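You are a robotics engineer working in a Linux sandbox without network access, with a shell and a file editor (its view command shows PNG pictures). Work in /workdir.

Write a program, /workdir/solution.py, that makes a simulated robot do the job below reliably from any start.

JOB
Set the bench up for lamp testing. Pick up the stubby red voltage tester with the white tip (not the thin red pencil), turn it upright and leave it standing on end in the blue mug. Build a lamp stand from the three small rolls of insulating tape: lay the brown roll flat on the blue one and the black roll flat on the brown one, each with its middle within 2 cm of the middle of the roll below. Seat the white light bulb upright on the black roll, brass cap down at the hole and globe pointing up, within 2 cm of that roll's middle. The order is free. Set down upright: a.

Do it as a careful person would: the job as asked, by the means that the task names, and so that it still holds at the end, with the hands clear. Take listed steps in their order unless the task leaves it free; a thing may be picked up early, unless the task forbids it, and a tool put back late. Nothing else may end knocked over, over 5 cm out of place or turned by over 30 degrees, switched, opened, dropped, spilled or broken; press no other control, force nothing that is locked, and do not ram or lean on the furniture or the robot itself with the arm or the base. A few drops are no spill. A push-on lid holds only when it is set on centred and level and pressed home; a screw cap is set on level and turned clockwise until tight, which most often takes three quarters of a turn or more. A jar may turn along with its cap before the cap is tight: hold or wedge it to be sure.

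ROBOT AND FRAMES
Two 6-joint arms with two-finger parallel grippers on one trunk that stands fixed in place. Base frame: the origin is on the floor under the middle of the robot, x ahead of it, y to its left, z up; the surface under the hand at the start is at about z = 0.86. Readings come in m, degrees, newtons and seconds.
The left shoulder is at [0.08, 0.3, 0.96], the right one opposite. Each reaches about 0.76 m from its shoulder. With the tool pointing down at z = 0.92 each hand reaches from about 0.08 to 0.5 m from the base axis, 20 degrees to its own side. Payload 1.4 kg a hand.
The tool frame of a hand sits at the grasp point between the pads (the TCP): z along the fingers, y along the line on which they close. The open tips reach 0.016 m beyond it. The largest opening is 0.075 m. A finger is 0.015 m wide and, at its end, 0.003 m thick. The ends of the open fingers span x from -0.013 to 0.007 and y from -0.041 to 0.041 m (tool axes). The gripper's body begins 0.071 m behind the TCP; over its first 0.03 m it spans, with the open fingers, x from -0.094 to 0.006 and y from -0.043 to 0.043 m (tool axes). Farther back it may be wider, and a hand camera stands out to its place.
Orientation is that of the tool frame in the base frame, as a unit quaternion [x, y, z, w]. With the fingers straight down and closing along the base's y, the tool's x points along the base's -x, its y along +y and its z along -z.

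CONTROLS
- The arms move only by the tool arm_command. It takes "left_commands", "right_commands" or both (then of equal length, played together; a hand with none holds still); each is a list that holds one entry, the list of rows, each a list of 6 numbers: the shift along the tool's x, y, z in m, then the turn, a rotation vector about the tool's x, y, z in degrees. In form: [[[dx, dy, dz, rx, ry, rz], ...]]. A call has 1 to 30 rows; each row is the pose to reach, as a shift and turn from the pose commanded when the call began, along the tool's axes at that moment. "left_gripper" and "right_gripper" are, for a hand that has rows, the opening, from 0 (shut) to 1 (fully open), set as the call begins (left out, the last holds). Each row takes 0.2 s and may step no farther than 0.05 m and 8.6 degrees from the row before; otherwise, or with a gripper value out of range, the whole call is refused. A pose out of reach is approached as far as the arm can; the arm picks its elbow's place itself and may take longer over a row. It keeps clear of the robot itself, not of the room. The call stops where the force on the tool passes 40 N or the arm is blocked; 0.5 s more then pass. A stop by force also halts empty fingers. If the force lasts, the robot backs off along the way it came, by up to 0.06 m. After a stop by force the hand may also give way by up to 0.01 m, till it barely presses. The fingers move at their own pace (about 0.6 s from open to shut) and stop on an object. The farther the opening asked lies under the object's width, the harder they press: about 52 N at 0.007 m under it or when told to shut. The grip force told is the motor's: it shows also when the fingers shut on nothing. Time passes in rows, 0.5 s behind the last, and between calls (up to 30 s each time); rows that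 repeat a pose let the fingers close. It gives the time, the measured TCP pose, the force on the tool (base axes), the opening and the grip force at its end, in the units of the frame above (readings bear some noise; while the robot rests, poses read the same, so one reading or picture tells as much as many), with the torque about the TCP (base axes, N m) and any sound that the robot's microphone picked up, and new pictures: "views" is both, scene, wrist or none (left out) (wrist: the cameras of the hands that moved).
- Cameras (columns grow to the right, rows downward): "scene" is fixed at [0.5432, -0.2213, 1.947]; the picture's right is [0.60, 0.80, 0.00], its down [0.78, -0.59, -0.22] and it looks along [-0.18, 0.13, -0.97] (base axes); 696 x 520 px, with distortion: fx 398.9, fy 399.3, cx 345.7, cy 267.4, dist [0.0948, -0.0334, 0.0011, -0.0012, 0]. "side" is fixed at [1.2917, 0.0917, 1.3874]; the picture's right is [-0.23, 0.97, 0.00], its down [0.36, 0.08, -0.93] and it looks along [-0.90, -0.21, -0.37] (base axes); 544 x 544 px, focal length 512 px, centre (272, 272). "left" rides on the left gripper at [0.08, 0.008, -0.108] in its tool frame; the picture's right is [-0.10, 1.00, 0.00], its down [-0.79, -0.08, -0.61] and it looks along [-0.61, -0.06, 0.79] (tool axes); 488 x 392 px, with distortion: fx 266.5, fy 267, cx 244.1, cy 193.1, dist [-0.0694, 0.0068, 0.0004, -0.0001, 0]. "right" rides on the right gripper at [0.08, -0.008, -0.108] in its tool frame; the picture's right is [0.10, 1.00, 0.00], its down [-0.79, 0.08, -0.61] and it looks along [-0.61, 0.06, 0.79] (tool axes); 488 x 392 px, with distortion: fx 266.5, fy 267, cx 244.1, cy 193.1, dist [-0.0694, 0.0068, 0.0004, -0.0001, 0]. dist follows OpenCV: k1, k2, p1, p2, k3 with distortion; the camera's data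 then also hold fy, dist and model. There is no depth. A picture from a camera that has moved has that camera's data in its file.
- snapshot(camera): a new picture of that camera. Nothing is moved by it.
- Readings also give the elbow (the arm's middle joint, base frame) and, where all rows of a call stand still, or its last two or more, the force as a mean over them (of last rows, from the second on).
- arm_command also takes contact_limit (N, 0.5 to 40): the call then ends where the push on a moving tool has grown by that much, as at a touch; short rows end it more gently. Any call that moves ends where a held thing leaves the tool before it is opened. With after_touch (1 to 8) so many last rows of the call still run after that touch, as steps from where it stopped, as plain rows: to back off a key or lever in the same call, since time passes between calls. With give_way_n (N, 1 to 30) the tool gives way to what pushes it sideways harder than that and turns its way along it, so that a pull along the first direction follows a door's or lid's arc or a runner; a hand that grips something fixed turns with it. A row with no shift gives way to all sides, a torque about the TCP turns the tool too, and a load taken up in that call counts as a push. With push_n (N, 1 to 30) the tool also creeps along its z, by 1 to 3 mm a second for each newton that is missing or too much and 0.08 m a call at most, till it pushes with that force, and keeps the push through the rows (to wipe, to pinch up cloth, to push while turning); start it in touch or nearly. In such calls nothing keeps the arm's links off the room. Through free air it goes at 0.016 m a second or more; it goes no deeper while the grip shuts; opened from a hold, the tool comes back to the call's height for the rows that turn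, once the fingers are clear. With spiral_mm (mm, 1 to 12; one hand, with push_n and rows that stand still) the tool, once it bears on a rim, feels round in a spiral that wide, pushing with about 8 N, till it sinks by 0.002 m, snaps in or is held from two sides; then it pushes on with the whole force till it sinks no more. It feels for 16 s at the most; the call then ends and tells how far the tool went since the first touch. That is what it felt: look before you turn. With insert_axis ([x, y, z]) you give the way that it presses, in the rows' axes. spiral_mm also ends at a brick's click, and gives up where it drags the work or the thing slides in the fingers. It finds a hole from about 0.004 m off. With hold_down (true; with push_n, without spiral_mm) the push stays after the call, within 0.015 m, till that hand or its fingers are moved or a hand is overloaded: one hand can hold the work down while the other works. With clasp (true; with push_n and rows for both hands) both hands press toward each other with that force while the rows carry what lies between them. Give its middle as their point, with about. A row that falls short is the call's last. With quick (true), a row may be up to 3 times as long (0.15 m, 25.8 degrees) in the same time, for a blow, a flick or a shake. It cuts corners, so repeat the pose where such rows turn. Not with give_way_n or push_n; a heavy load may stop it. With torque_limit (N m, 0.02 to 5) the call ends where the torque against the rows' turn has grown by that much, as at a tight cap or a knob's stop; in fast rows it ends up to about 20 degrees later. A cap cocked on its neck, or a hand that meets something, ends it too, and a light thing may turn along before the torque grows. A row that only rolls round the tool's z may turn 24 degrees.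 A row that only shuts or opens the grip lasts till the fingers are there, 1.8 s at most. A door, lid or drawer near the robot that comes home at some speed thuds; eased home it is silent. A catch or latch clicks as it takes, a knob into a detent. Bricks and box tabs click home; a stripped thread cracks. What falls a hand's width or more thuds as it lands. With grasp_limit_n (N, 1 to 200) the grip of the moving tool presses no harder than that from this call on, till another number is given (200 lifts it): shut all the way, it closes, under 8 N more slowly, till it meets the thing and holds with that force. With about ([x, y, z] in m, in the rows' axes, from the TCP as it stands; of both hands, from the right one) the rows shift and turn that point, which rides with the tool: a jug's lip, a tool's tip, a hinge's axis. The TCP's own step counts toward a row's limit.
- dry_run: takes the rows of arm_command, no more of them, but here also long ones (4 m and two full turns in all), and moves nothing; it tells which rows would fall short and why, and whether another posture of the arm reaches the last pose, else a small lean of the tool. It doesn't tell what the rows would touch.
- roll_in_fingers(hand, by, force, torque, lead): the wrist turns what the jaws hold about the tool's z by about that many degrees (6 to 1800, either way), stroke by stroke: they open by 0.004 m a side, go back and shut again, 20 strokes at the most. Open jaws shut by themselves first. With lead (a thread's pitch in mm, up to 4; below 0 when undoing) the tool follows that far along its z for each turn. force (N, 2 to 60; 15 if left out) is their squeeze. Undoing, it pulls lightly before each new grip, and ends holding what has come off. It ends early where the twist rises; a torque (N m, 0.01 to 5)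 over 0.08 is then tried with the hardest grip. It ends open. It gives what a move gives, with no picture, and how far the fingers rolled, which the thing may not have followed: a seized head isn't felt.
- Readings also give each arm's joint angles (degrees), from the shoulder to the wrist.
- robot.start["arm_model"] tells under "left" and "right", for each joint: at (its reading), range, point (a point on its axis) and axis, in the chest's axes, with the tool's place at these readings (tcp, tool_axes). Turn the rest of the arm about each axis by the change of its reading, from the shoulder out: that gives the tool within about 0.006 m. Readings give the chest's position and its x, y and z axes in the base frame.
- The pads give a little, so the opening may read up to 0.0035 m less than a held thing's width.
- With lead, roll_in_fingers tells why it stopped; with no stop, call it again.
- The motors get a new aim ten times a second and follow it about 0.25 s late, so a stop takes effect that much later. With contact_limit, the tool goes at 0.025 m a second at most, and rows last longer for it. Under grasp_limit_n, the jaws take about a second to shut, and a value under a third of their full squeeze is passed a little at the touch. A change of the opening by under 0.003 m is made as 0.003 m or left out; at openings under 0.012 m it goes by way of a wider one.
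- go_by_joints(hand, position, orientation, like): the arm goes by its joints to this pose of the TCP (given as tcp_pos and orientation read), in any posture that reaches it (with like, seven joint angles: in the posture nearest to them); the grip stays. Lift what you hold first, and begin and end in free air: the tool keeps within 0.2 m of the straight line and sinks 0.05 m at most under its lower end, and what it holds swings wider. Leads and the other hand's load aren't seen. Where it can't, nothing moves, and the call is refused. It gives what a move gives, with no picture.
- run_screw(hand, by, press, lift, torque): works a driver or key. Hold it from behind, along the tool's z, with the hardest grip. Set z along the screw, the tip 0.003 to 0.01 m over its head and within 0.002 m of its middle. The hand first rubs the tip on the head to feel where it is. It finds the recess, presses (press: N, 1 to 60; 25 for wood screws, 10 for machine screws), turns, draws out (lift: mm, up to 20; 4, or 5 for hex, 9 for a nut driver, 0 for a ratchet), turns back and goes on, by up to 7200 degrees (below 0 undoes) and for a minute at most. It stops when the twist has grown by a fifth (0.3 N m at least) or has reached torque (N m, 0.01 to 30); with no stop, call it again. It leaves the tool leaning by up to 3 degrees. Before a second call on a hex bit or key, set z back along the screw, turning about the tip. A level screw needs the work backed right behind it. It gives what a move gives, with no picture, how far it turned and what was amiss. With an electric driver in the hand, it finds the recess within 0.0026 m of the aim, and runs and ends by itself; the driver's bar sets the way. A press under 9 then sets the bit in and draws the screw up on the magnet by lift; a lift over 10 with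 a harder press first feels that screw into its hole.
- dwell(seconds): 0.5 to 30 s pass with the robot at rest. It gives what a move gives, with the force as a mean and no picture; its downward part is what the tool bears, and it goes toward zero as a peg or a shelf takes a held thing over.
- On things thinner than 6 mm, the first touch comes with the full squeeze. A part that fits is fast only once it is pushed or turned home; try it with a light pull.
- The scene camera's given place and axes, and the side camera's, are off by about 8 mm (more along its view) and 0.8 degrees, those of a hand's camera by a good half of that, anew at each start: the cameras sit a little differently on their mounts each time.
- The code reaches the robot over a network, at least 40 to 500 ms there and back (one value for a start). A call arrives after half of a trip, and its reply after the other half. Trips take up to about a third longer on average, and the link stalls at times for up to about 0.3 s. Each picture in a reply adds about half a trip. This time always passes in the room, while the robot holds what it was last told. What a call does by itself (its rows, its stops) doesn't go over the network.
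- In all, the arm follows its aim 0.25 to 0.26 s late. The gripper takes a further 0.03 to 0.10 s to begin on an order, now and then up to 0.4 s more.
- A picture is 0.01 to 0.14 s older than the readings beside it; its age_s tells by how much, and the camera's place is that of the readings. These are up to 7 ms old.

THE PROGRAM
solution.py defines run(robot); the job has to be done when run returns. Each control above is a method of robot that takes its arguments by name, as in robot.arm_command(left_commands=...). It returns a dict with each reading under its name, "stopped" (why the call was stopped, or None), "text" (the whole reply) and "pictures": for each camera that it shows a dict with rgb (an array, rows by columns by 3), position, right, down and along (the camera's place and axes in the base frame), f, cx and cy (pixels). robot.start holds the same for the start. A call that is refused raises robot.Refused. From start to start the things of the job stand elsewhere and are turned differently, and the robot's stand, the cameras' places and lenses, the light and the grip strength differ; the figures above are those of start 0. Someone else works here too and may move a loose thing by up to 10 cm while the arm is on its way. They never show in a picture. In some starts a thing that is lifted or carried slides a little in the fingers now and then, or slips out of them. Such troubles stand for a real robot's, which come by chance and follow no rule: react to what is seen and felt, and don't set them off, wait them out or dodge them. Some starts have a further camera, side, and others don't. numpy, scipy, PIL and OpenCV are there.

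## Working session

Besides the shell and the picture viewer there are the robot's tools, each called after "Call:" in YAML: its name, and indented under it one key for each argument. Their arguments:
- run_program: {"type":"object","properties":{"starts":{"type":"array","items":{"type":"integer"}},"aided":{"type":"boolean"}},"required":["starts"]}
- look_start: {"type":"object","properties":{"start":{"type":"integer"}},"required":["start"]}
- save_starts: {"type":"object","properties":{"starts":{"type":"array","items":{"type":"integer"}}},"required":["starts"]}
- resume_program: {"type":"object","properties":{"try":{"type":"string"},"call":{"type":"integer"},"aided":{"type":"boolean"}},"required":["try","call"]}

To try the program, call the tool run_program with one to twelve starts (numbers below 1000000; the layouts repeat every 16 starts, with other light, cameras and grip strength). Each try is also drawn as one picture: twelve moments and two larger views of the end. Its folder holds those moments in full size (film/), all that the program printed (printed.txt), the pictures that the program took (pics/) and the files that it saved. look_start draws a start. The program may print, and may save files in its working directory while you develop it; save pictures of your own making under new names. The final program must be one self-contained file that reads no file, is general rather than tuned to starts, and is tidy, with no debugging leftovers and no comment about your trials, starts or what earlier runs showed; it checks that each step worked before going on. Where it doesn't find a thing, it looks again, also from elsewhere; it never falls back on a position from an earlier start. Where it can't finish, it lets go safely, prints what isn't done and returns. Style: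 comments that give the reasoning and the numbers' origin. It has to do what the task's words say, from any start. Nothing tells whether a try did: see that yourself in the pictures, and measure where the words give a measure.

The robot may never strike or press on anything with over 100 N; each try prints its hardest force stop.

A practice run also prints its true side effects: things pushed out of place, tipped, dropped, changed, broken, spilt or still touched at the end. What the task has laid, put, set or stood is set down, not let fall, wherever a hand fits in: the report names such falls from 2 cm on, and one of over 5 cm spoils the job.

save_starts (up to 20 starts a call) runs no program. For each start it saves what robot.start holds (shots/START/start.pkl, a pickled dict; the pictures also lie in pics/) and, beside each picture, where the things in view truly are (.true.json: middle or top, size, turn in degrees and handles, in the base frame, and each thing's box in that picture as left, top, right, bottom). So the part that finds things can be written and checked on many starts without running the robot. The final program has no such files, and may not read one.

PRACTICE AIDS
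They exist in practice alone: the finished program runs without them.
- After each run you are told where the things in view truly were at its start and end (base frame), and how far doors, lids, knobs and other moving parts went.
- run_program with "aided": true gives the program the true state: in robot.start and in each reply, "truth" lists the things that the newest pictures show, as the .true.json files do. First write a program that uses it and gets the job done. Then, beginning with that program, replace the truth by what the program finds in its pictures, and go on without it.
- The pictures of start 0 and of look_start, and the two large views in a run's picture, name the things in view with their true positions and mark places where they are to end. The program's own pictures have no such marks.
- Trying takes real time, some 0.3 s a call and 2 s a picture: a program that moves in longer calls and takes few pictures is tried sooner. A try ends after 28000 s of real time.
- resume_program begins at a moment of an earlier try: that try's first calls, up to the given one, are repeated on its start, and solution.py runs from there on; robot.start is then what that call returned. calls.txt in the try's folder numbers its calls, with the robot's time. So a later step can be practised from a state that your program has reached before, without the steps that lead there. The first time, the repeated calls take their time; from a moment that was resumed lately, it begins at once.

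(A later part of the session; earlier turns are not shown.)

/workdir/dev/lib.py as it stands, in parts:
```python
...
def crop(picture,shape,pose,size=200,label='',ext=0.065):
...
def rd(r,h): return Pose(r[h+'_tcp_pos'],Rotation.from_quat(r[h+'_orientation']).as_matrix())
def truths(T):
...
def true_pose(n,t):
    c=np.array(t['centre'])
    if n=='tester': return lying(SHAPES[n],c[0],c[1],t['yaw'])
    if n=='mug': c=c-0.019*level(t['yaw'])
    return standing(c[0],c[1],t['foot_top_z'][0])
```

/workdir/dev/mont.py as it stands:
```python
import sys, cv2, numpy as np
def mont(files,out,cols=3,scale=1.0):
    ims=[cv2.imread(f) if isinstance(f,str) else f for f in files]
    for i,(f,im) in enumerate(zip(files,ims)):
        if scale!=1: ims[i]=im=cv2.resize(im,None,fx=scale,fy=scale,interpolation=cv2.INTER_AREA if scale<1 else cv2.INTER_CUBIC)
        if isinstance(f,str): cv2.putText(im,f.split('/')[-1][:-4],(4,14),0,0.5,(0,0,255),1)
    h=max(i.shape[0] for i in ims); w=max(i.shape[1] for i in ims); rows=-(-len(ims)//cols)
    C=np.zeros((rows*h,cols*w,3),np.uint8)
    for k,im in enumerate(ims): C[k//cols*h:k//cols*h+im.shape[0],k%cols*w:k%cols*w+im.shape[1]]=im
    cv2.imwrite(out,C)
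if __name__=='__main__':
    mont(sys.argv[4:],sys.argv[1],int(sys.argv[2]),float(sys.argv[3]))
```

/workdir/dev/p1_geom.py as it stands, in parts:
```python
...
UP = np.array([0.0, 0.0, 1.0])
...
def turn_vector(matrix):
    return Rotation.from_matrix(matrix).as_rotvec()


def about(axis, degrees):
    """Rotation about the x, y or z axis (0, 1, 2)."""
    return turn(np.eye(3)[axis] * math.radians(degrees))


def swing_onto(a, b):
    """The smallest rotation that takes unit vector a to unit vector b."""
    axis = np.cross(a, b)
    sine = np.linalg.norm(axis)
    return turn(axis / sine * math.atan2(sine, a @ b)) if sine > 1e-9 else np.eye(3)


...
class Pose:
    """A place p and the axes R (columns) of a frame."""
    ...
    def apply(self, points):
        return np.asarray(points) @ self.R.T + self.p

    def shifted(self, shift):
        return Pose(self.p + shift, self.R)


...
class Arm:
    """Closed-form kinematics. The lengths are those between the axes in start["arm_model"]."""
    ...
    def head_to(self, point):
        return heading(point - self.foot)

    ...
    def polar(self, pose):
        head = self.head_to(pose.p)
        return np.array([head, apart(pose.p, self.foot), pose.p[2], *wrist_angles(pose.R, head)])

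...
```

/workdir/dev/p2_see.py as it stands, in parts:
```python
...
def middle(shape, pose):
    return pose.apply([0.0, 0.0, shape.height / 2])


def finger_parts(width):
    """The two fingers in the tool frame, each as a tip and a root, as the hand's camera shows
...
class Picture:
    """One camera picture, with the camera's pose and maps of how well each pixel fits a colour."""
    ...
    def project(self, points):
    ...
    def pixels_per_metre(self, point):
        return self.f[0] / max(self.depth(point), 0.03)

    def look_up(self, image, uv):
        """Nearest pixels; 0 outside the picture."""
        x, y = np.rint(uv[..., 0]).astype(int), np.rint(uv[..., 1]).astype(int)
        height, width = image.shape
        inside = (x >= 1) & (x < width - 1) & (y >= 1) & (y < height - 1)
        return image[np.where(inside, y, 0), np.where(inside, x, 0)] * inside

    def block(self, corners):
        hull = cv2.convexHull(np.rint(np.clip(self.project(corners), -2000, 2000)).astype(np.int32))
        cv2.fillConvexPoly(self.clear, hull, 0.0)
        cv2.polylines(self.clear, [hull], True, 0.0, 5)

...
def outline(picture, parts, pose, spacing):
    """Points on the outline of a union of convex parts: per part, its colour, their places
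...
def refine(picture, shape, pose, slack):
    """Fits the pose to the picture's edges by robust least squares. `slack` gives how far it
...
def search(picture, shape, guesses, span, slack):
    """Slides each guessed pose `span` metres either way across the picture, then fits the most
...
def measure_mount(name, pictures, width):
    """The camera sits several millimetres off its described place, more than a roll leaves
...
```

View /workdir/v/a.png

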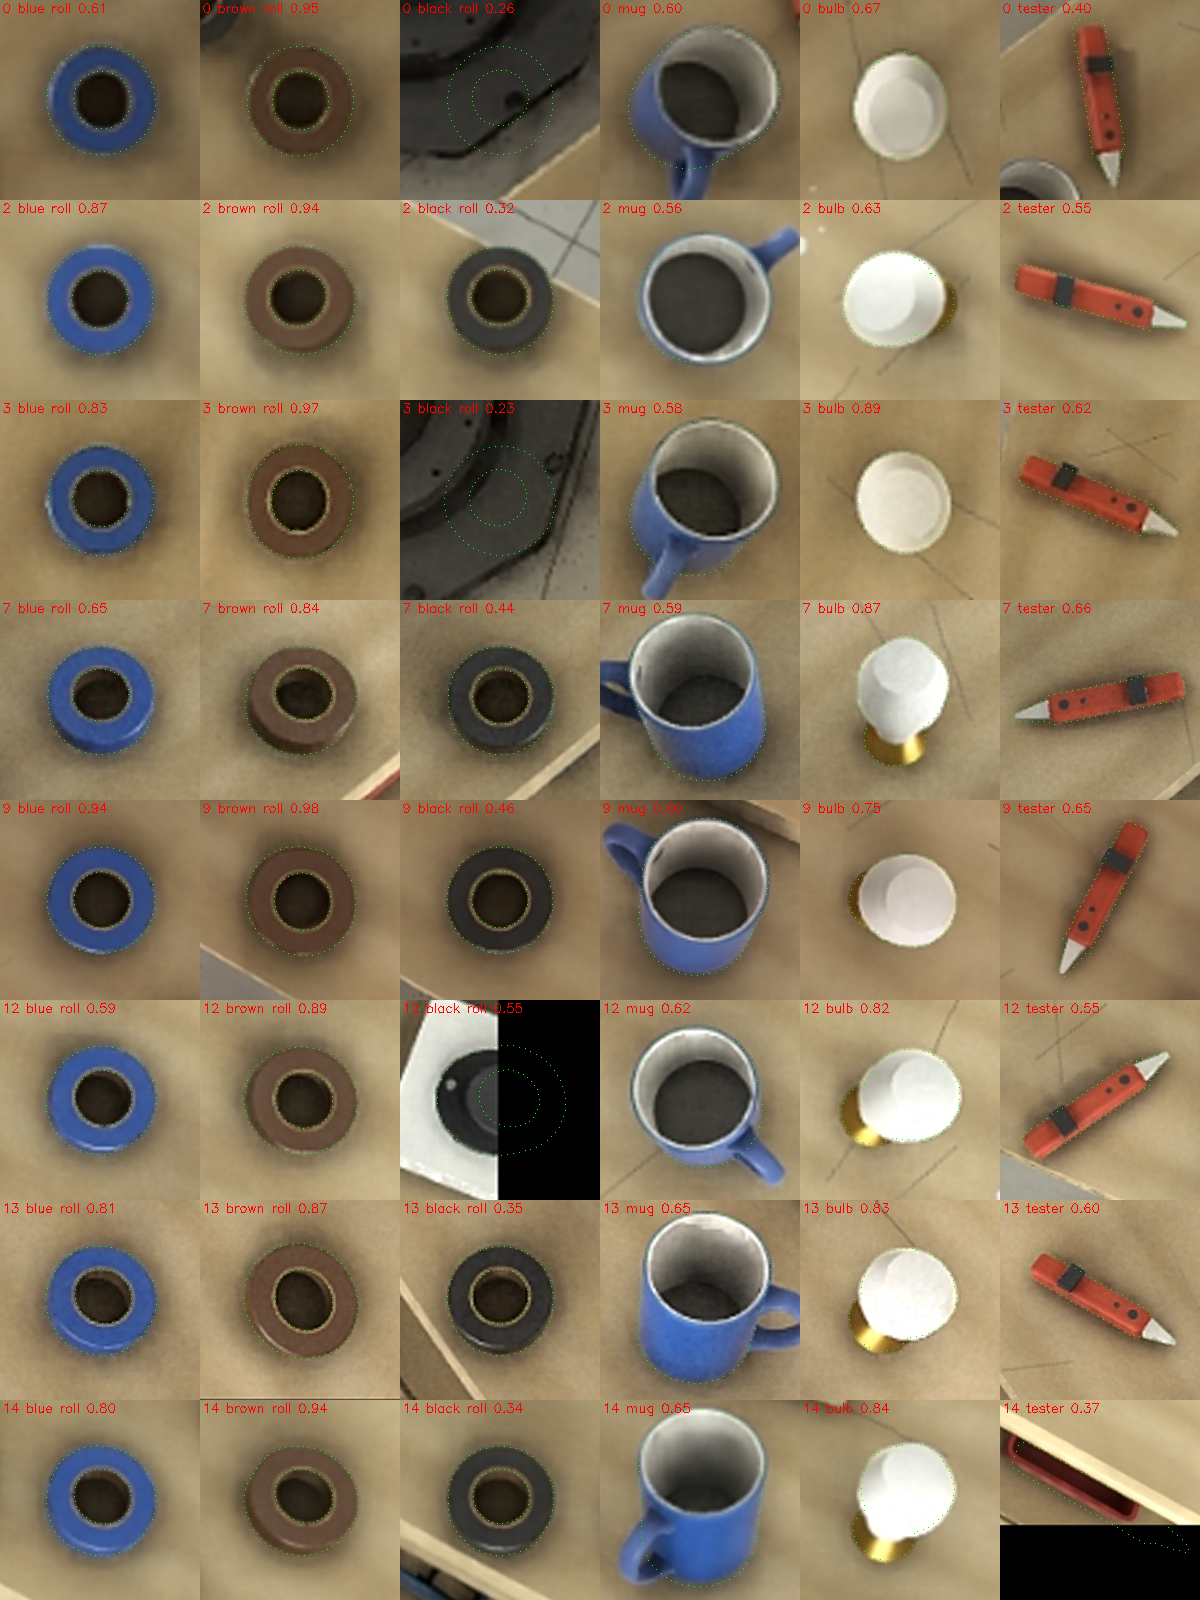

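```bash
cd /workdir/dev; cat > t_wrist.py <<'EOF'
from lib import *
ims=[]; FITS=[]
for s in (0,2,3,7,9,12,13,14):
    st,L=pickle.load(open(f'/workdir/runs/003_start{s}/log.pkl','rb'))
    M={}
    for h in ('left','right'):
        pics=[st['pictures'][h]]+[r['pictures'][h] for tag,hh,p,R,r in L if hh==h and r[h+'_gripper_width']>0.07]
        M[h]=measure_mount(h,pics[:2],0.075)[0]
    T0=truths(st['truth'])
    r=L[1][4]; P=Picture(r['pictures']['scene']); 
    sh=SHAPES['brown roll']; tp=true_pose('brown roll',T0['brown roll']); off=search(P,sh,[tp],0.03,[.02,.02,.0005,.1,.1,.1])[0].p-tp.p
    for n,sh in SHAPES.items():
        tp=true_pose(n,T0[n]).shifted(off); pose=refine(P,sh,tp,[.02,.02,.0005,10 if n=='tester' else .1,.1,.1]); FITS.append((s,'scene',n,P.data,P.pose.p,P.pose.R,None,pose.p,pose.R))
    for i,(tag,h,p,R,r) in enumerate(L):
        if tag=='park': continue
        tool=rd(r,h); P=Picture(r['pictures'][h],tool@M[h])
        for part in finger_parts(0.075)+[GRIPPER_BODY]: P.block(tool.apply(part))
        n={'voltage pen':'tester','mug':'mug','lamp marked a':'bulb'}.get(tag) or ['brown roll','blue roll','black roll'][(i-2)//2]
        cand=[t for t in r['truth'] if t['name']==tag]; t=min(cand,key=lambda t:np.linalg.norm(np.array(t['centre'])-T0[n]['centre'])) if cand else T0[n]
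        tp=true_pose(n,t); sh=SHAPES[n]
        G=[tp.shifted(P.pose.R[:,2]*d) for d in (-0.02,-0.01,0,0.01,0.02)]
        pose,sc=search(P,sh,G,0.036,[.03,.03,.03]+([6,6,2] if n=='tester' else [5,5,.01]))
        if pose is None: print(s,n,'none'); continue
        up=pose.R[:,0] if n=='tester' else pose.R[:,2]
        az=Arm(st,h).head_to(tool.p); e=about(2,-az)@turn_vector(swing_onto(up,UP))
        print(s,i,n[:6].ljust(6),'tilt',round(Arm(st,h).polar(tool)[3]),'sc %.2f'%sc,'d',about(2,-az)@(middle(sh,pose)-middle(sh,tp))*1000,'rot',np.degrees(e[:2]),'tcp',about(2,-az)@(middle(sh,tp)-swing_onto(up,UP)@(middle(sh,pose)-tool.p)-tool.p)*1000) if s in (0,2,9,13) else None
        ims.append(crop(P,sh,pose,160,f'{s} {i} {sc:.2f}',0.05)); FITS.append((s,h,n,P.data,P.pose.p,P.pose.R,P.clear,pose.p,pose.R))
pickle.dump(FITS,open('/workdir/dev/fits.pkl','wb'))
mont(ims[:72],'/workdir/v/a.png',12,0.83)
EOF
python3 t_wrist.py
```

```text
0 2 brown  tilt 20 sc 0.98 d [ 5.3 -1.8 -3.4] rot [1.6 1.3] tcp [-2.5 -1.7  3.6]
0 3 brown  tilt 20 sc 0.99 d [ 5.6 -0.4 -2.8] rot [1.2 1.3] tcp [-3.8 -1.3  3.1]
0 4 blue r tilt 28 sc 0.96 d [ 7.1 -1.8 -2.5] rot [1.6 1.2] tcp [-4.6 -1.6  3.1]
0 5 blue r tilt 26 sc 0.96 d [ 6.9 -1.8 -2.2] rot [1.6 1.1] tcp [-5.4 -0.4  2.6]
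0 6 black  tilt 20 sc 0.53 d [ 6.2 -4.  -4.2] rot [1.4 1. ] tcp [-4.1  0.9  4.9]
0 7 black  tilt 20 sc 0.56 d [ 5.7 -2.1 -3.6] rot [1.3 1.4] tcp [-3.8  0.3  3.8]
0 8 bulb   tilt 48 sc 0.88 d [-6.  -5.2  6.1] rot [ 1.6 -2.8] tcp [ 0.4  2.  -9.6]
0 9 bulb   tilt 48 sc 0.87 d [-2.1 -4.1  4. ] rot [1.8 6.3] tcp [10.7  1.6  1.2]
0 11 tester tilt 17 sc 0.55 d [-0.6 -1.8 -1.5] rot [1.3 2.3] tcp [ 6.5 -1.5  1.5]
0 12 tester tilt 7 sc 0.68 d [ 4.8 -1.9 -7. ] rot [ 1.8 -1.5] tcp [-7.2 -1.   6.5]
0 13 mug    tilt 54 sc 0.74 d [ 4.1 -5.9  7. ] rot [3.  4.5] tcp [ 8.5 -2.5  2.1]
0 14 mug    tilt 50 sc 0.42 d [  3.  -12.3   6.6] rot [3.2 2.3] tcp [ 4.6  1.5 -4.4]
2 2 brown  tilt 41 sc 0.99 d [ 7.2  1.1 -9.6] rot [-0.8 -0.5] tcp [-8.2  0.6  9. ]
2 3 brown  tilt 41 sc 0.98 d [ 6.7  0.5 -7.8] rot [-0.7 -0.7] tcp [-7.6  0.5  7.2]
2 4 blue r tilt 41 sc 0.96 d [ 6.1 -0.5 -7.6] rot [-1.  -0.4] tcp [-6.9  2.4  7.1]
2 5 blue r tilt 40 sc 0.94 d [ 5.8  0.2 -5.3] rot [-0.9 -0.5] tcp [-6.4  0.9  4.9]
2 6 black  tilt 30 sc 0.67 d [ 4.8 -2.6 -9.9] rot [-1.5 -0.7] tcp [-6.2  5.7  9. ]
2 7 black  tilt 31 sc 0.61 d [ 5.9 -2.4 -8.4] rot [-1.1 -0.7] tcp [-7.   3.9  7.9]
2 8 bulb   tilt 66 sc 0.72 d [-3.1 -1.3 -4.9] rot [0.6 0. ] tcp [3.1 0.3 4.9]
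2 9 bulb   tilt 67 sc 0.69 d [-3.8 -1.6 -4.6] rot [-0.5 -3.5] tcp [-0.7  2.3  2.5]
2 11 tester tilt 35 sc 0.84 d [  7.3  -4.2 -20.1] rot [ 1.5 -3.3] tcp [-16.3   0.1  16.7]
2 12 tester tilt 34 sc 0.79 d [  9.1  -4.6 -16.2] rot [ 0.5 -2.7] tcp [-13.5   3.8  13.4]
2 13 mug    tilt 54 sc 0.60 d [ -3.    1.8 -14.9] rot [ 0.4 -1.7] tcp [-2.2 -3.2 11.6]
2 14 mug    tilt 50 sc 0.25 d [ -2.5   3.1 -14.9] rot [-0.7 -2.9] tcp [-8.1 -0.6 11. ]
9 2 brown  tilt 10 sc 0.99 d [ 6.2  1.1 -2.5] rot [-0.4  2. ] tcp [-1.9 -0.3  3.3]
9 3 brown  tilt 11 sc 0.99 d [ 5.3 -0.5 -2.5] rot [0.2 1.9] tcp [-2.7  0.3  2.9]
9 4 blue r tilt 21 sc 0.95 d [ 8.2  3.2 -1.2] rot [0.7 2.3] tcp [-3.3 -4.7  2.2]
9 5 blue r tilt 19 sc 0.82 d [9.1 6.8 0.1] rot [-0.   2.2] tcp [-6.7 -6.8  1.1]
9 6 black  tilt 15 sc 0.69 d [ 22.6   6.6 -10.3] rot [ 0.2 -7.7] tcp [-40.2  -7.1   1.9]
9 7 black  tilt 10 sc 0.67 d [20.4  4.6 -9.1] rot [ 1.1 -7. ] tcp [-30.1  -6.1   4. ]
9 8 bulb   tilt 22 sc 0.90 d [-1.  -3.   9.8] rot [0.4 3.3] tcp [ 9.3  2.1 -8.5]
9 9 bulb   tilt 20 sc 0.91 d [-0.8 -3.7  7. ] rot [0.5 3.6] tcp [ 6.5  3.  -6.4]
9 11 tester tilt 18 sc 0.85 d [ 30.5  -7.7 -25.6] rot [-3.5 13.8] tcp [10.9 18.2 30.9]
9 12 tester tilt 11 sc 0.83 d [ 26.1  -8.2 -23.7] rot [-4.9 13.2] tcp [-0.2 17.8 29.4]
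9 13 mug    tilt 55 sc 0.65 d [ 9.3 -7.9 23.4] rot [0.3 5.6] tcp [  5.4   7.2 -10.8]
9 14 mug    tilt 52 sc 0.58 d [18.2 -5.7 36.8] rot [0.9 6.1] tcp [ -0.3   3.  -26.2]
13 2 brown  tilt 10 sc 0.99 d [-5.9 -1.1 -6.5] rot [ 2.4 -1.8] tcp [ 1.8 -4.3  6.7]
13 3 brown  tilt 9 sc 0.99 d [-1.4  0.6 -5.6] rot [ 2.8 -2.5] tcp [-1.7 -4.2  6.5]
13 4 blue r tilt 30 sc 0.96 d [  1.5  -5.6 -14.9] rot [ 2.1 -2.5] tcp [-6.9  0.9 12.6]
13 5 blue r tilt 30 sc 0.96 d [  4.2  -3.4 -10.5] rot [ 2.1 -2.2] tcp [-7.4  0.4 10.3]
13 6 black  tilt 31 sc 0.62 d [ -0.8 -13.2 -10.7] rot [ 1.7 -2.1] tcp [-3.9  9.5  9.9]
13 7 black  tilt 30 sc 0.57 d [  2.5 -11.7 -11. ] rot [ 1.5 -2.3] tcp [-5.8  9.5 10. ]
13 8 bulb   tilt 43 sc 0.89 d [-10.8  -6.6  -8.3] rot [ 1.8 -6.7] tcp [-5.7  2.3  1.4]
13 9 bulb   tilt 42 sc 0.93 d [-4.9 -3.6 -7.8] rot [ 1.3 -3.7] tcp [-1.   1.6  6.1]
13 11 tester tilt 17 sc 0.71 d [ 15.8  -5.  -14.1] rot [-0.2 -0.4] tcp [-17.    5.4  14. ]
13 12 tester tilt 10 sc 0.75 d [ 7.6 -0.  -8.9] rot [1.5 2.2] tcp [-3.8 -2.6  9. ]
13 13 mug    tilt 56 sc 0.65 d [ 9.7 -4.   8.2] rot [-0.9  3.1] tcp [-1.   6.6 -2.2]
13 14 mug    tilt 51 sc 0.53 d [ 6.1 -1.9  8.7] rot [-0.7  2.3] tcp [ 1.5  4.3 -5.7]
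```

View /workdir/v/a.png

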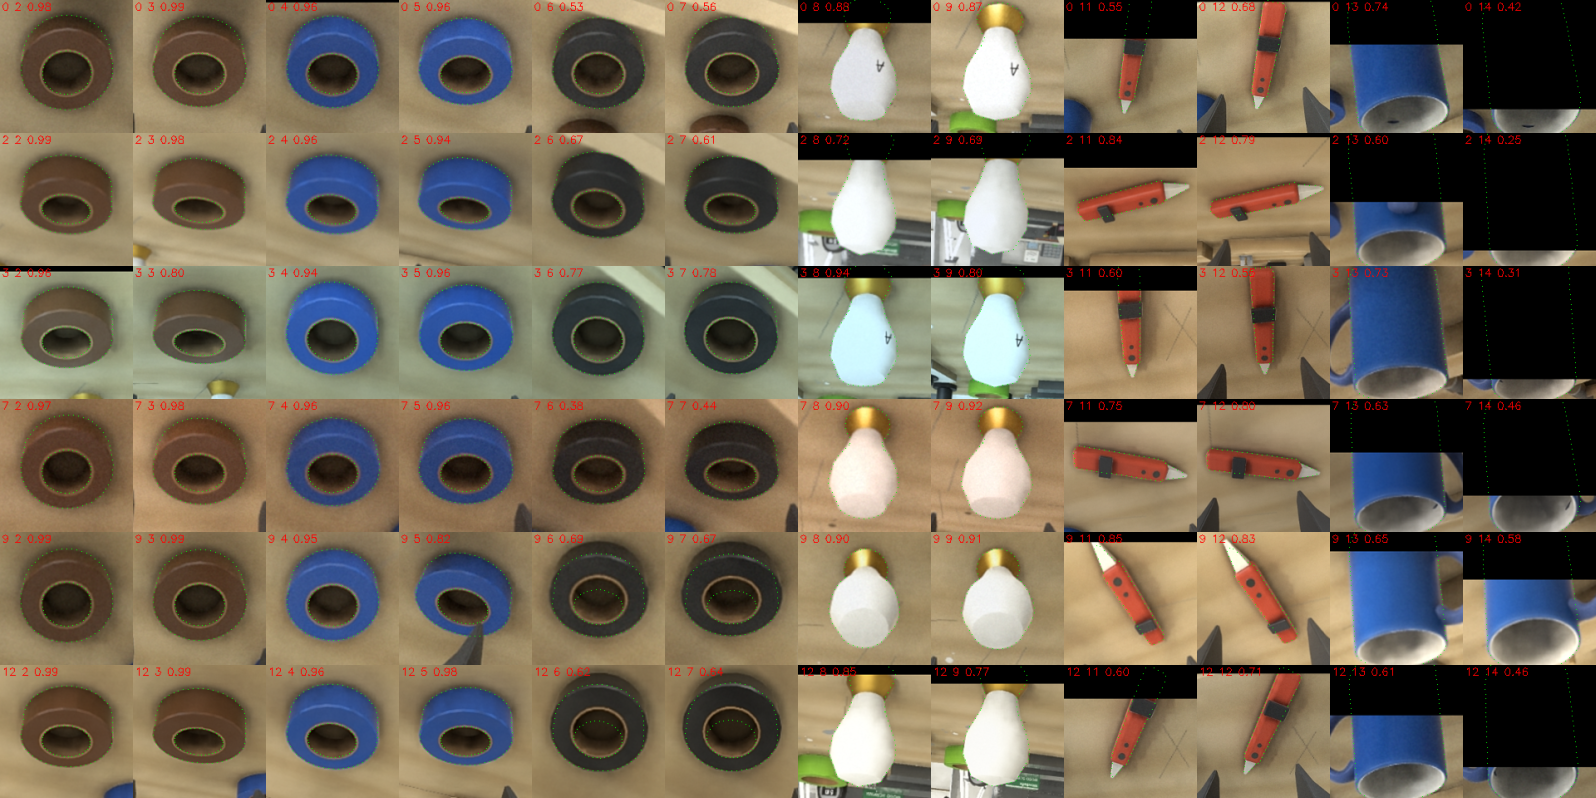

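```bash
cd /workdir/dev; cat > t_col.py <<'EOF'
from lib import *
from collections import defaultdict
np.set_printoptions(precision=2)
F=pickle.load(open('fits.pkl','rb')); S=defaultdict(list)
for s,cam,n,data,cp,cR,clear,p,R in F:
    if n=='black roll' and cam!='scene' and s in (9,12): continue
    P=Picture(data,Pose(cp,cR)); pose=Pose(p,R); sh=SHAPES[n]
    if clear is not None: P.clear=clear
    r,g,b=np.moveaxis(np.log((P.rgb+0.04*P.wood)/(1.04*P.wood)),-1,0); ft=np.dstack([r-g,b-r,(r+g+b)/3,b-g])
    def add(key,uv):
        ok=P.look_up(P.clear,uv)>0; uv=np.rint(uv[ok]).astype(int); S[(key,cam=='scene')].append(ft[uv[:,1],uv[:,0]])
    gap=max(1.5,0.0035*P.pixels_per_metre(middle(sh,pose)))
    for c,pts,uv,nm in outline(P,sh.parts,pose,3):
        add(n+' in '+c,uv-gap*nm)
        if n!='bulb': add('out',uv+gap*nm)
    for pts,c in sh.marks: add(n+' mark '+c if c!='hole' else n+' hole',P.project(pose.apply(pts)))
for k in sorted(S):
    a=np.vstack(S[k]); q=np.percentile(a,[3,15,50,85,97],axis=0).T
    print(k[0].ljust(22),'S' if k[1] else 'W','warm',q[0],'cool',q[1],'light',q[2])
EOF
python3 t_col.py
```

```text
black roll hole        W warm [0.04 0.06 0.11 0.17 0.2 ] cool [-0.5  -0.35 -0.22 -0.15 -0.09] light [-1.86 -1.62 -1.33 -1.13 -0.88]
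black roll hole        S warm [0.02 0.05 0.07 0.09 0.12] cool [-0.3  -0.25 -0.19 -0.14 -0.08] light [-1.65 -1.61 -1.51 -1.34 -1.29]
black roll in black    W warm [-0.14 -0.12 -0.1  -0.03  0.01] cool [0.01 0.15 0.32 0.37 0.4 ] light [-1.31 -1.09 -0.99 -0.91 -0.79]
black roll in black    S warm [-0.1  -0.09 -0.06 -0.03  0.01] cool [0.01 0.13 0.23 0.28 0.31] light [-1.12 -1.06 -0.97 -0.87 -0.6 ]
black roll mark black  W warm [-0.15 -0.13 -0.11 -0.07  0.07] cool [-0.13  0.3   0.33  0.38  0.4 ] light [-1.13 -1.07 -1.   -0.94 -0.9 ]
black roll mark black  S warm [-0.13 -0.11 -0.09 -0.07 -0.06] cool [0.25 0.27 0.31 0.32 0.33] light [-1.1  -1.06 -0.97 -0.9  -0.86]
blue roll hole         W warm [0.02 0.07 0.13 0.16 0.22] cool [-0.46 -0.32 -0.22 -0.14 -0.03] light [-1.9  -1.69 -1.37 -1.14 -0.91]
blue roll hole         S warm [0.03 0.04 0.06 0.1  0.12] cool [-0.3  -0.22 -0.12 -0.07 -0.04] light [-1.69 -1.64 -1.46 -1.29 -1.22]
blue roll in blue      W warm [-0.59 -0.56 -0.51 -0.41 -0.31] cool [1.06 1.22 1.36 1.43 1.48] light [-0.67 -0.57 -0.49 -0.44 -0.36]
blue roll in blue      S warm [-0.47 -0.44 -0.39 -0.31 -0.23] cool [0.85 1.   1.15 1.23 1.3 ] light [-0.59 -0.49 -0.45 -0.38 -0.26]
blue roll mark blue    W warm [-0.6  -0.57 -0.53 -0.5  -0.46] cool [1.28 1.33 1.38 1.43 1.48] light [-0.55 -0.52 -0.49 -0.45 -0.41]
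blue roll mark blue    S warm [-0.52 -0.5  -0.48 -0.45 -0.44] cool [1.22 1.26 1.3  1.34 1.37] light [-0.52 -0.5  -0.46 -0.42 -0.39]
brown roll hole        W warm [0.04 0.06 0.12 0.17 0.21] cool [-0.51 -0.38 -0.25 -0.15 -0.1 ] light [-1.85 -1.7  -1.38 -1.12 -0.81]
brown roll hole        S warm [0.04 0.04 0.06 0.09 0.12] cool [-0.29 -0.24 -0.16 -0.11 -0.08] light [-1.66 -1.56 -1.37 -1.27 -1.19]
brown roll in brown    W warm [0.13 0.16 0.18 0.22 0.24] cool [-0.43 -0.36 -0.21 -0.15 -0.07] light [-1.03 -0.86 -0.71 -0.63 -0.51]
brown roll in brown    S warm [0.1  0.13 0.15 0.17 0.19] cool [-0.36 -0.21 -0.16 -0.11 -0.05] light [-1.02 -0.74 -0.66 -0.6  -0.48]
brown roll mark brown  W warm [0.12 0.15 0.18 0.2  0.21] cool [-0.28 -0.23 -0.19 -0.14 -0.06] light [-0.8  -0.75 -0.7  -0.63 -0.53]
brown roll mark brown  S warm [0.13 0.14 0.16 0.17 0.18] cool [-0.22 -0.19 -0.14 -0.1  -0.08] light [-0.72 -0.69 -0.64 -0.6  -0.51]
bulb in brass          W warm [-0.12 -0.06  0.14  0.18  0.2 ] cool [-0.9  -0.85 -0.72 -0.03  0.31] light [-0.81 -0.67 -0.49  0.21  0.44]
bulb in brass          S warm [-0.12 -0.1   0.08  0.18  0.2 ] cool [-0.93 -0.83 -0.39  0.31  0.38] light [-0.87 -0.79 -0.38  0.39  0.57]
bulb in white          W warm [-0.18 -0.13 -0.12 -0.1  -0.09] cool [0.29 0.32 0.36 0.4  0.54] light [0.2  0.28 0.44 0.54 0.61]
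bulb in white          S warm [-0.13 -0.12 -0.11 -0.09 -0.08] cool [0.27 0.29 0.34 0.39 0.42] light [0.17 0.27 0.43 0.58 0.64]
bulb mark white        W warm [-0.19 -0.14 -0.12 -0.11 -0.1 ] cool [0.32 0.36 0.38 0.42 0.55] light [0.43 0.46 0.51 0.59 0.69]
bulb mark white        S warm [-0.13 -0.13 -0.12 -0.12 -0.11] cool [0.36 0.36 0.38 0.39 0.41] light [0.4  0.43 0.48 0.52 0.55]
mug in glazed          W warm [-0.62 -0.48 -0.11 -0.09 -0.08] cool [0.26 0.29 0.34 1.26 1.49] light [-0.82 -0.61 -0.02  0.35  0.44]
mug in glazed          S warm [-0.33 -0.24 -0.12 -0.1  -0.09] cool [0.31 0.33 0.4  0.84 1.03] light [-0.59 -0.38  0.05  0.32  0.44]
mug mark grey          W warm [-0.11 -0.1  -0.09 -0.08 -0.07] cool [0.24 0.25 0.29 0.32 0.35] light [-0.83 -0.66 -0.37 -0.    0.19]
mug mark grey          S warm [-0.1  -0.09 -0.08 -0.06 -0.04] cool [0.15 0.2  0.23 0.26 0.29] light [-1.37 -1.2  -0.9  -0.43 -0.18]
out                    W warm [-0.03 -0.01  0.01  0.05  0.1 ] cool [-0.11 -0.06 -0.02  0.04  0.14] light [-0.72 -0.46 -0.26 -0.04  0.12]
out                    S warm [-0.07 -0.01  0.01  0.05  0.11] cool [-0.13 -0.07 -0.    0.09  0.28] light [-0.62 -0.52 -0.37 -0.19 -0.02]
tester in red          W warm [-0.11  0.54  0.69  0.72  0.75] cool [-0.84 -0.79 -0.73 -0.5   0.37] light [-1.01 -0.69 -0.51 -0.37 -0.26]
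tester in red          S warm [-0.05  0.35  0.57  0.65  0.69] cool [-0.75 -0.7  -0.59 -0.31  0.27] light [-0.89 -0.63 -0.49 -0.3  -0.2 ]
tester in white        W warm [-0.15 -0.12 -0.11 -0.08  0.63] cool [-0.64  0.29  0.32  0.37  0.39] light [-0.48  0.19  0.3   0.39  0.41]
tester in white        S warm [-0.11 -0.1  -0.09 -0.05  0.04] cool [0.06 0.19 0.28 0.31 0.33] light [-0.27 -0.02  0.25  0.32  0.37]
tester mark red        W warm [-0.11  0.62  0.68  0.71  0.74] cool [-0.8  -0.76 -0.71 -0.59  0.3 ] light [-0.77 -0.59 -0.45 -0.34 -0.26]
tester mark red        S warm [0.52 0.63 0.7  0.73 0.74] cool [-0.8  -0.78 -0.74 -0.66 -0.45] light [-0.59 -0.55 -0.5  -0.44 -0.31]
tester mark white      W warm [-0.15 -0.12 -0.11 -0.11 -0.07] cool [0.29 0.31 0.33 0.36 0.4 ] light [0.21 0.24 0.3  0.37 0.41]
tester mark white      S warm [-0.11 -0.11 -0.11 -0.1  -0.09] cool [0.29 0.3  0.32 0.33 0.34] light [0.24 0.25 0.29 0.36 0.38]
```

```bash
cd /workdir; ls; ls dev runs; wc -l dev/*.py; cat dev/p1_geom.py
```

```text
dev
pics
runs
shots
solution.py
start0
v
dev:
cal_tips.py
cal_tips2.py
collect.py
fits.pkl
kin.py
lib.py
mont.py
p1_geom.py
p2_see.py
probe1.py
show_collect.py
t_col.py
t_mount.py
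t_scene.py
t_wrist.py
z.py

runs:
002_start0
003_start0
003_start12
003_start13
003_start14
003_start2
003_start3
003_start7
003_start9
   42 dev/cal_tips.py
   29 dev/cal_tips2.py
   54 dev/collect.py
   35 dev/kin.py
   35 dev/lib.py
   12 dev/mont.py
  139 dev/p1_geom.py
  351 dev/p2_see.py
   41 dev/probe1.py
   10 dev/show_collect.py
   19 dev/t_col.py
   13 dev/t_mount.py
   20 dev/t_scene.py
   29 dev/t_wrist.py
   12 dev/z.py
  841 total
import math

import cv2
import numpy as np
from scipy.spatial.transform import Rotation

# ----------------------------------------------------------------------------- geometry

UP = np.array([0.0, 0.0, 1.0])
TABLE = 0.86                       # height of the bench top, from the job's description
POINT_DOWN = np.diag([-1.0, 1.0, -1.0])


def unit(v):
    return v / np.linalg.norm(v, axis=-1, keepdims=True)


def turn(vector):
    """Rotation matrix of a rotation vector in radians."""
    return cv2.Rodrigues(np.asarray(vector, float))[0]


def turn_vector(matrix):
    return Rotation.from_matrix(matrix).as_rotvec()


def about(axis, degrees):
    """Rotation about the x, y or z axis (0, 1, 2)."""
    return turn(np.eye(3)[axis] * math.radians(degrees))


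def swing_onto(a, b):
    """The smallest rotation that takes unit vector a to unit vector b."""
    axis = np.cross(a, b)
    sine = np.linalg.norm(axis)
    return turn(axis / sine * math.atan2(sine, a @ b)) if sine > 1e-9 else np.eye(3)


def heading(v):
    return math.degrees(math.atan2(v[1], v[0]))


def level(degrees):
    """Horizontal unit vector with the given heading."""
    return np.array([math.cos(math.radians(degrees)), math.sin(math.radians(degrees)), 0.0])


def angle_between(a, b):
    return math.degrees(math.acos(np.clip(a @ b, -1.0, 1.0)))


def apart(a, b):
    """Horizontal distance."""
    return math.hypot(a[0] - b[0], a[1] - b[1])


class Pose:
    """A place p and the axes R (columns) of a frame."""

    def __init__(self, p, R=np.eye(3)):
        self.p, self.R = np.array(p, float), np.array(R, float)

    def __matmul__(self, other):
        return Pose(self.p + self.R @ other.p, self.R @ other.R)

    def inverse(self):
        return Pose(-self.R.T @ self.p, self.R.T)

    def apply(self, points):
        return np.asarray(points) @ self.R.T + self.p

    def shifted(self, shift):
        return Pose(self.p + shift, self.R)


def tool_axes(head, tilt, swing=0.0, roll=0.0):
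    """Fingers leaning `tilt` degrees from straight down toward `head`, then swung to the
    left of that and rolled about themselves: the order of the arm's own wrist joints."""
    return about(2, head) @ about(1, -tilt) @ about(0, swing) @ POINT_DOWN @ about(2, roll)


def wrist_angles(R, head):
    """Tilt, swing and roll that give the axes R in tool_axes(head, ...)."""
    R = about(2, -head) @ R
    x, z = R[:, 0], R[:, 2]
    tilt = math.atan2(z[0], -z[2])
    x0 = np.array([-math.cos(tilt), 0.0, -math.sin(tilt)])
    roll = math.atan2(x @ np.cross(z, x0), x @ x0)
    return np.degrees([tilt, math.asin(np.clip(z[1], -1.0, 1.0)), roll])


class Arm:
    """Closed-form kinematics. The lengths are those between the axes in start["arm_model"]."""

    UPPER, FORE, FORE_KINK = 0.264, 0.2522, 13.76
    SHOULDER_OUT, WRIST_DROP, WRIST_TO_TCP = 0.02, 0.074, np.array([0.044, 0.0, 0.1663])

    def __init__(self, start, name):
        chest, model = np.array(start["chest position"]), start["arm_model"][name]
        self.foot = chest + [*model["point"][0][:2], 0.0]      # on the first axis, at shoulder height

    def head_to(self, point):
        return heading(point - self.foot)

    def posture(self, pose):
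        """Returns (slack, elbow, wrist). Slack is the room in degrees to the nearest joint
        limit, and negative out of reach; 1 mm short of full stretch counts as 1 degree."""
        centre = pose.p - pose.R @ self.WRIST_TO_TCP
        head = self.head_to(centre)
        tilt, swing, roll = wrist_angles(pose.R, head)
        out = apart(centre, self.foot) - self.SHOULDER_OUT - self.WRIST_DROP * math.sin(math.radians(tilt))
        rise = centre[2] - self.foot[2] + self.WRIST_DROP * math.cos(math.radians(tilt))
        a, b, span = self.UPPER, self.FORE, math.hypot(out, rise)
        bend = math.acos(np.clip((span ** 2 - a * a - b * b) / (2 * a * b), -1.0, 1.0))
        lean = math.atan2(out, rise) - math.atan2(b * math.sin(bend), a + b * math.cos(bend))
        q2, q3 = math.degrees(lean), math.degrees(bend) + self.FORE_KINK
        q4 = 180.0 - tilt - q2 - q3
        slack = min(1000 * (a + b - span), q2 + 88, 118 - q2, 175 - q3, 88 - abs(q4),
                    88 - abs(swing), 118 - abs(roll))
        shoulder = self.foot + self.SHOULDER_OUT * level(head)
        elbow = shoulder + a * (math.sin(lean) * level(head) + math.cos(lean) * UP)
        return slack, elbow, shoulder + out * level(head) + rise * UP

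    def polar(self, pose):
        head = self.head_to(pose.p)
        return np.array([head, apart(pose.p, self.foot), pose.p[2], *wrist_angles(pose.R, head)])

    def from_polar(self, c):
        return Pose([*(self.foot + c[1] * level(c[0]))[:2], c[2]], tool_axes(c[0], *c[3:]))

    def between(self, a, b, step=0.025, step_degrees=6.0):
        """Poses from a (left out) to b. Blending in polar coordinates round the arm's first
        axis keeps the way within reach, and never rolls the wrist through its stop."""
        ca, cb = self.polar(a), self.polar(b)
        d = cb - ca
        length = math.hypot(math.radians(d[0]) * max(ca[1], cb[1]), d[1], d[2])
        angle = abs(d[0]) + np.linalg.norm(d[3:])
        n = max(1, math.ceil(max(length / step, angle / step_degrees)))
        return [self.from_polar(ca + d * i / n) for i in range(1, n + 1)]
```

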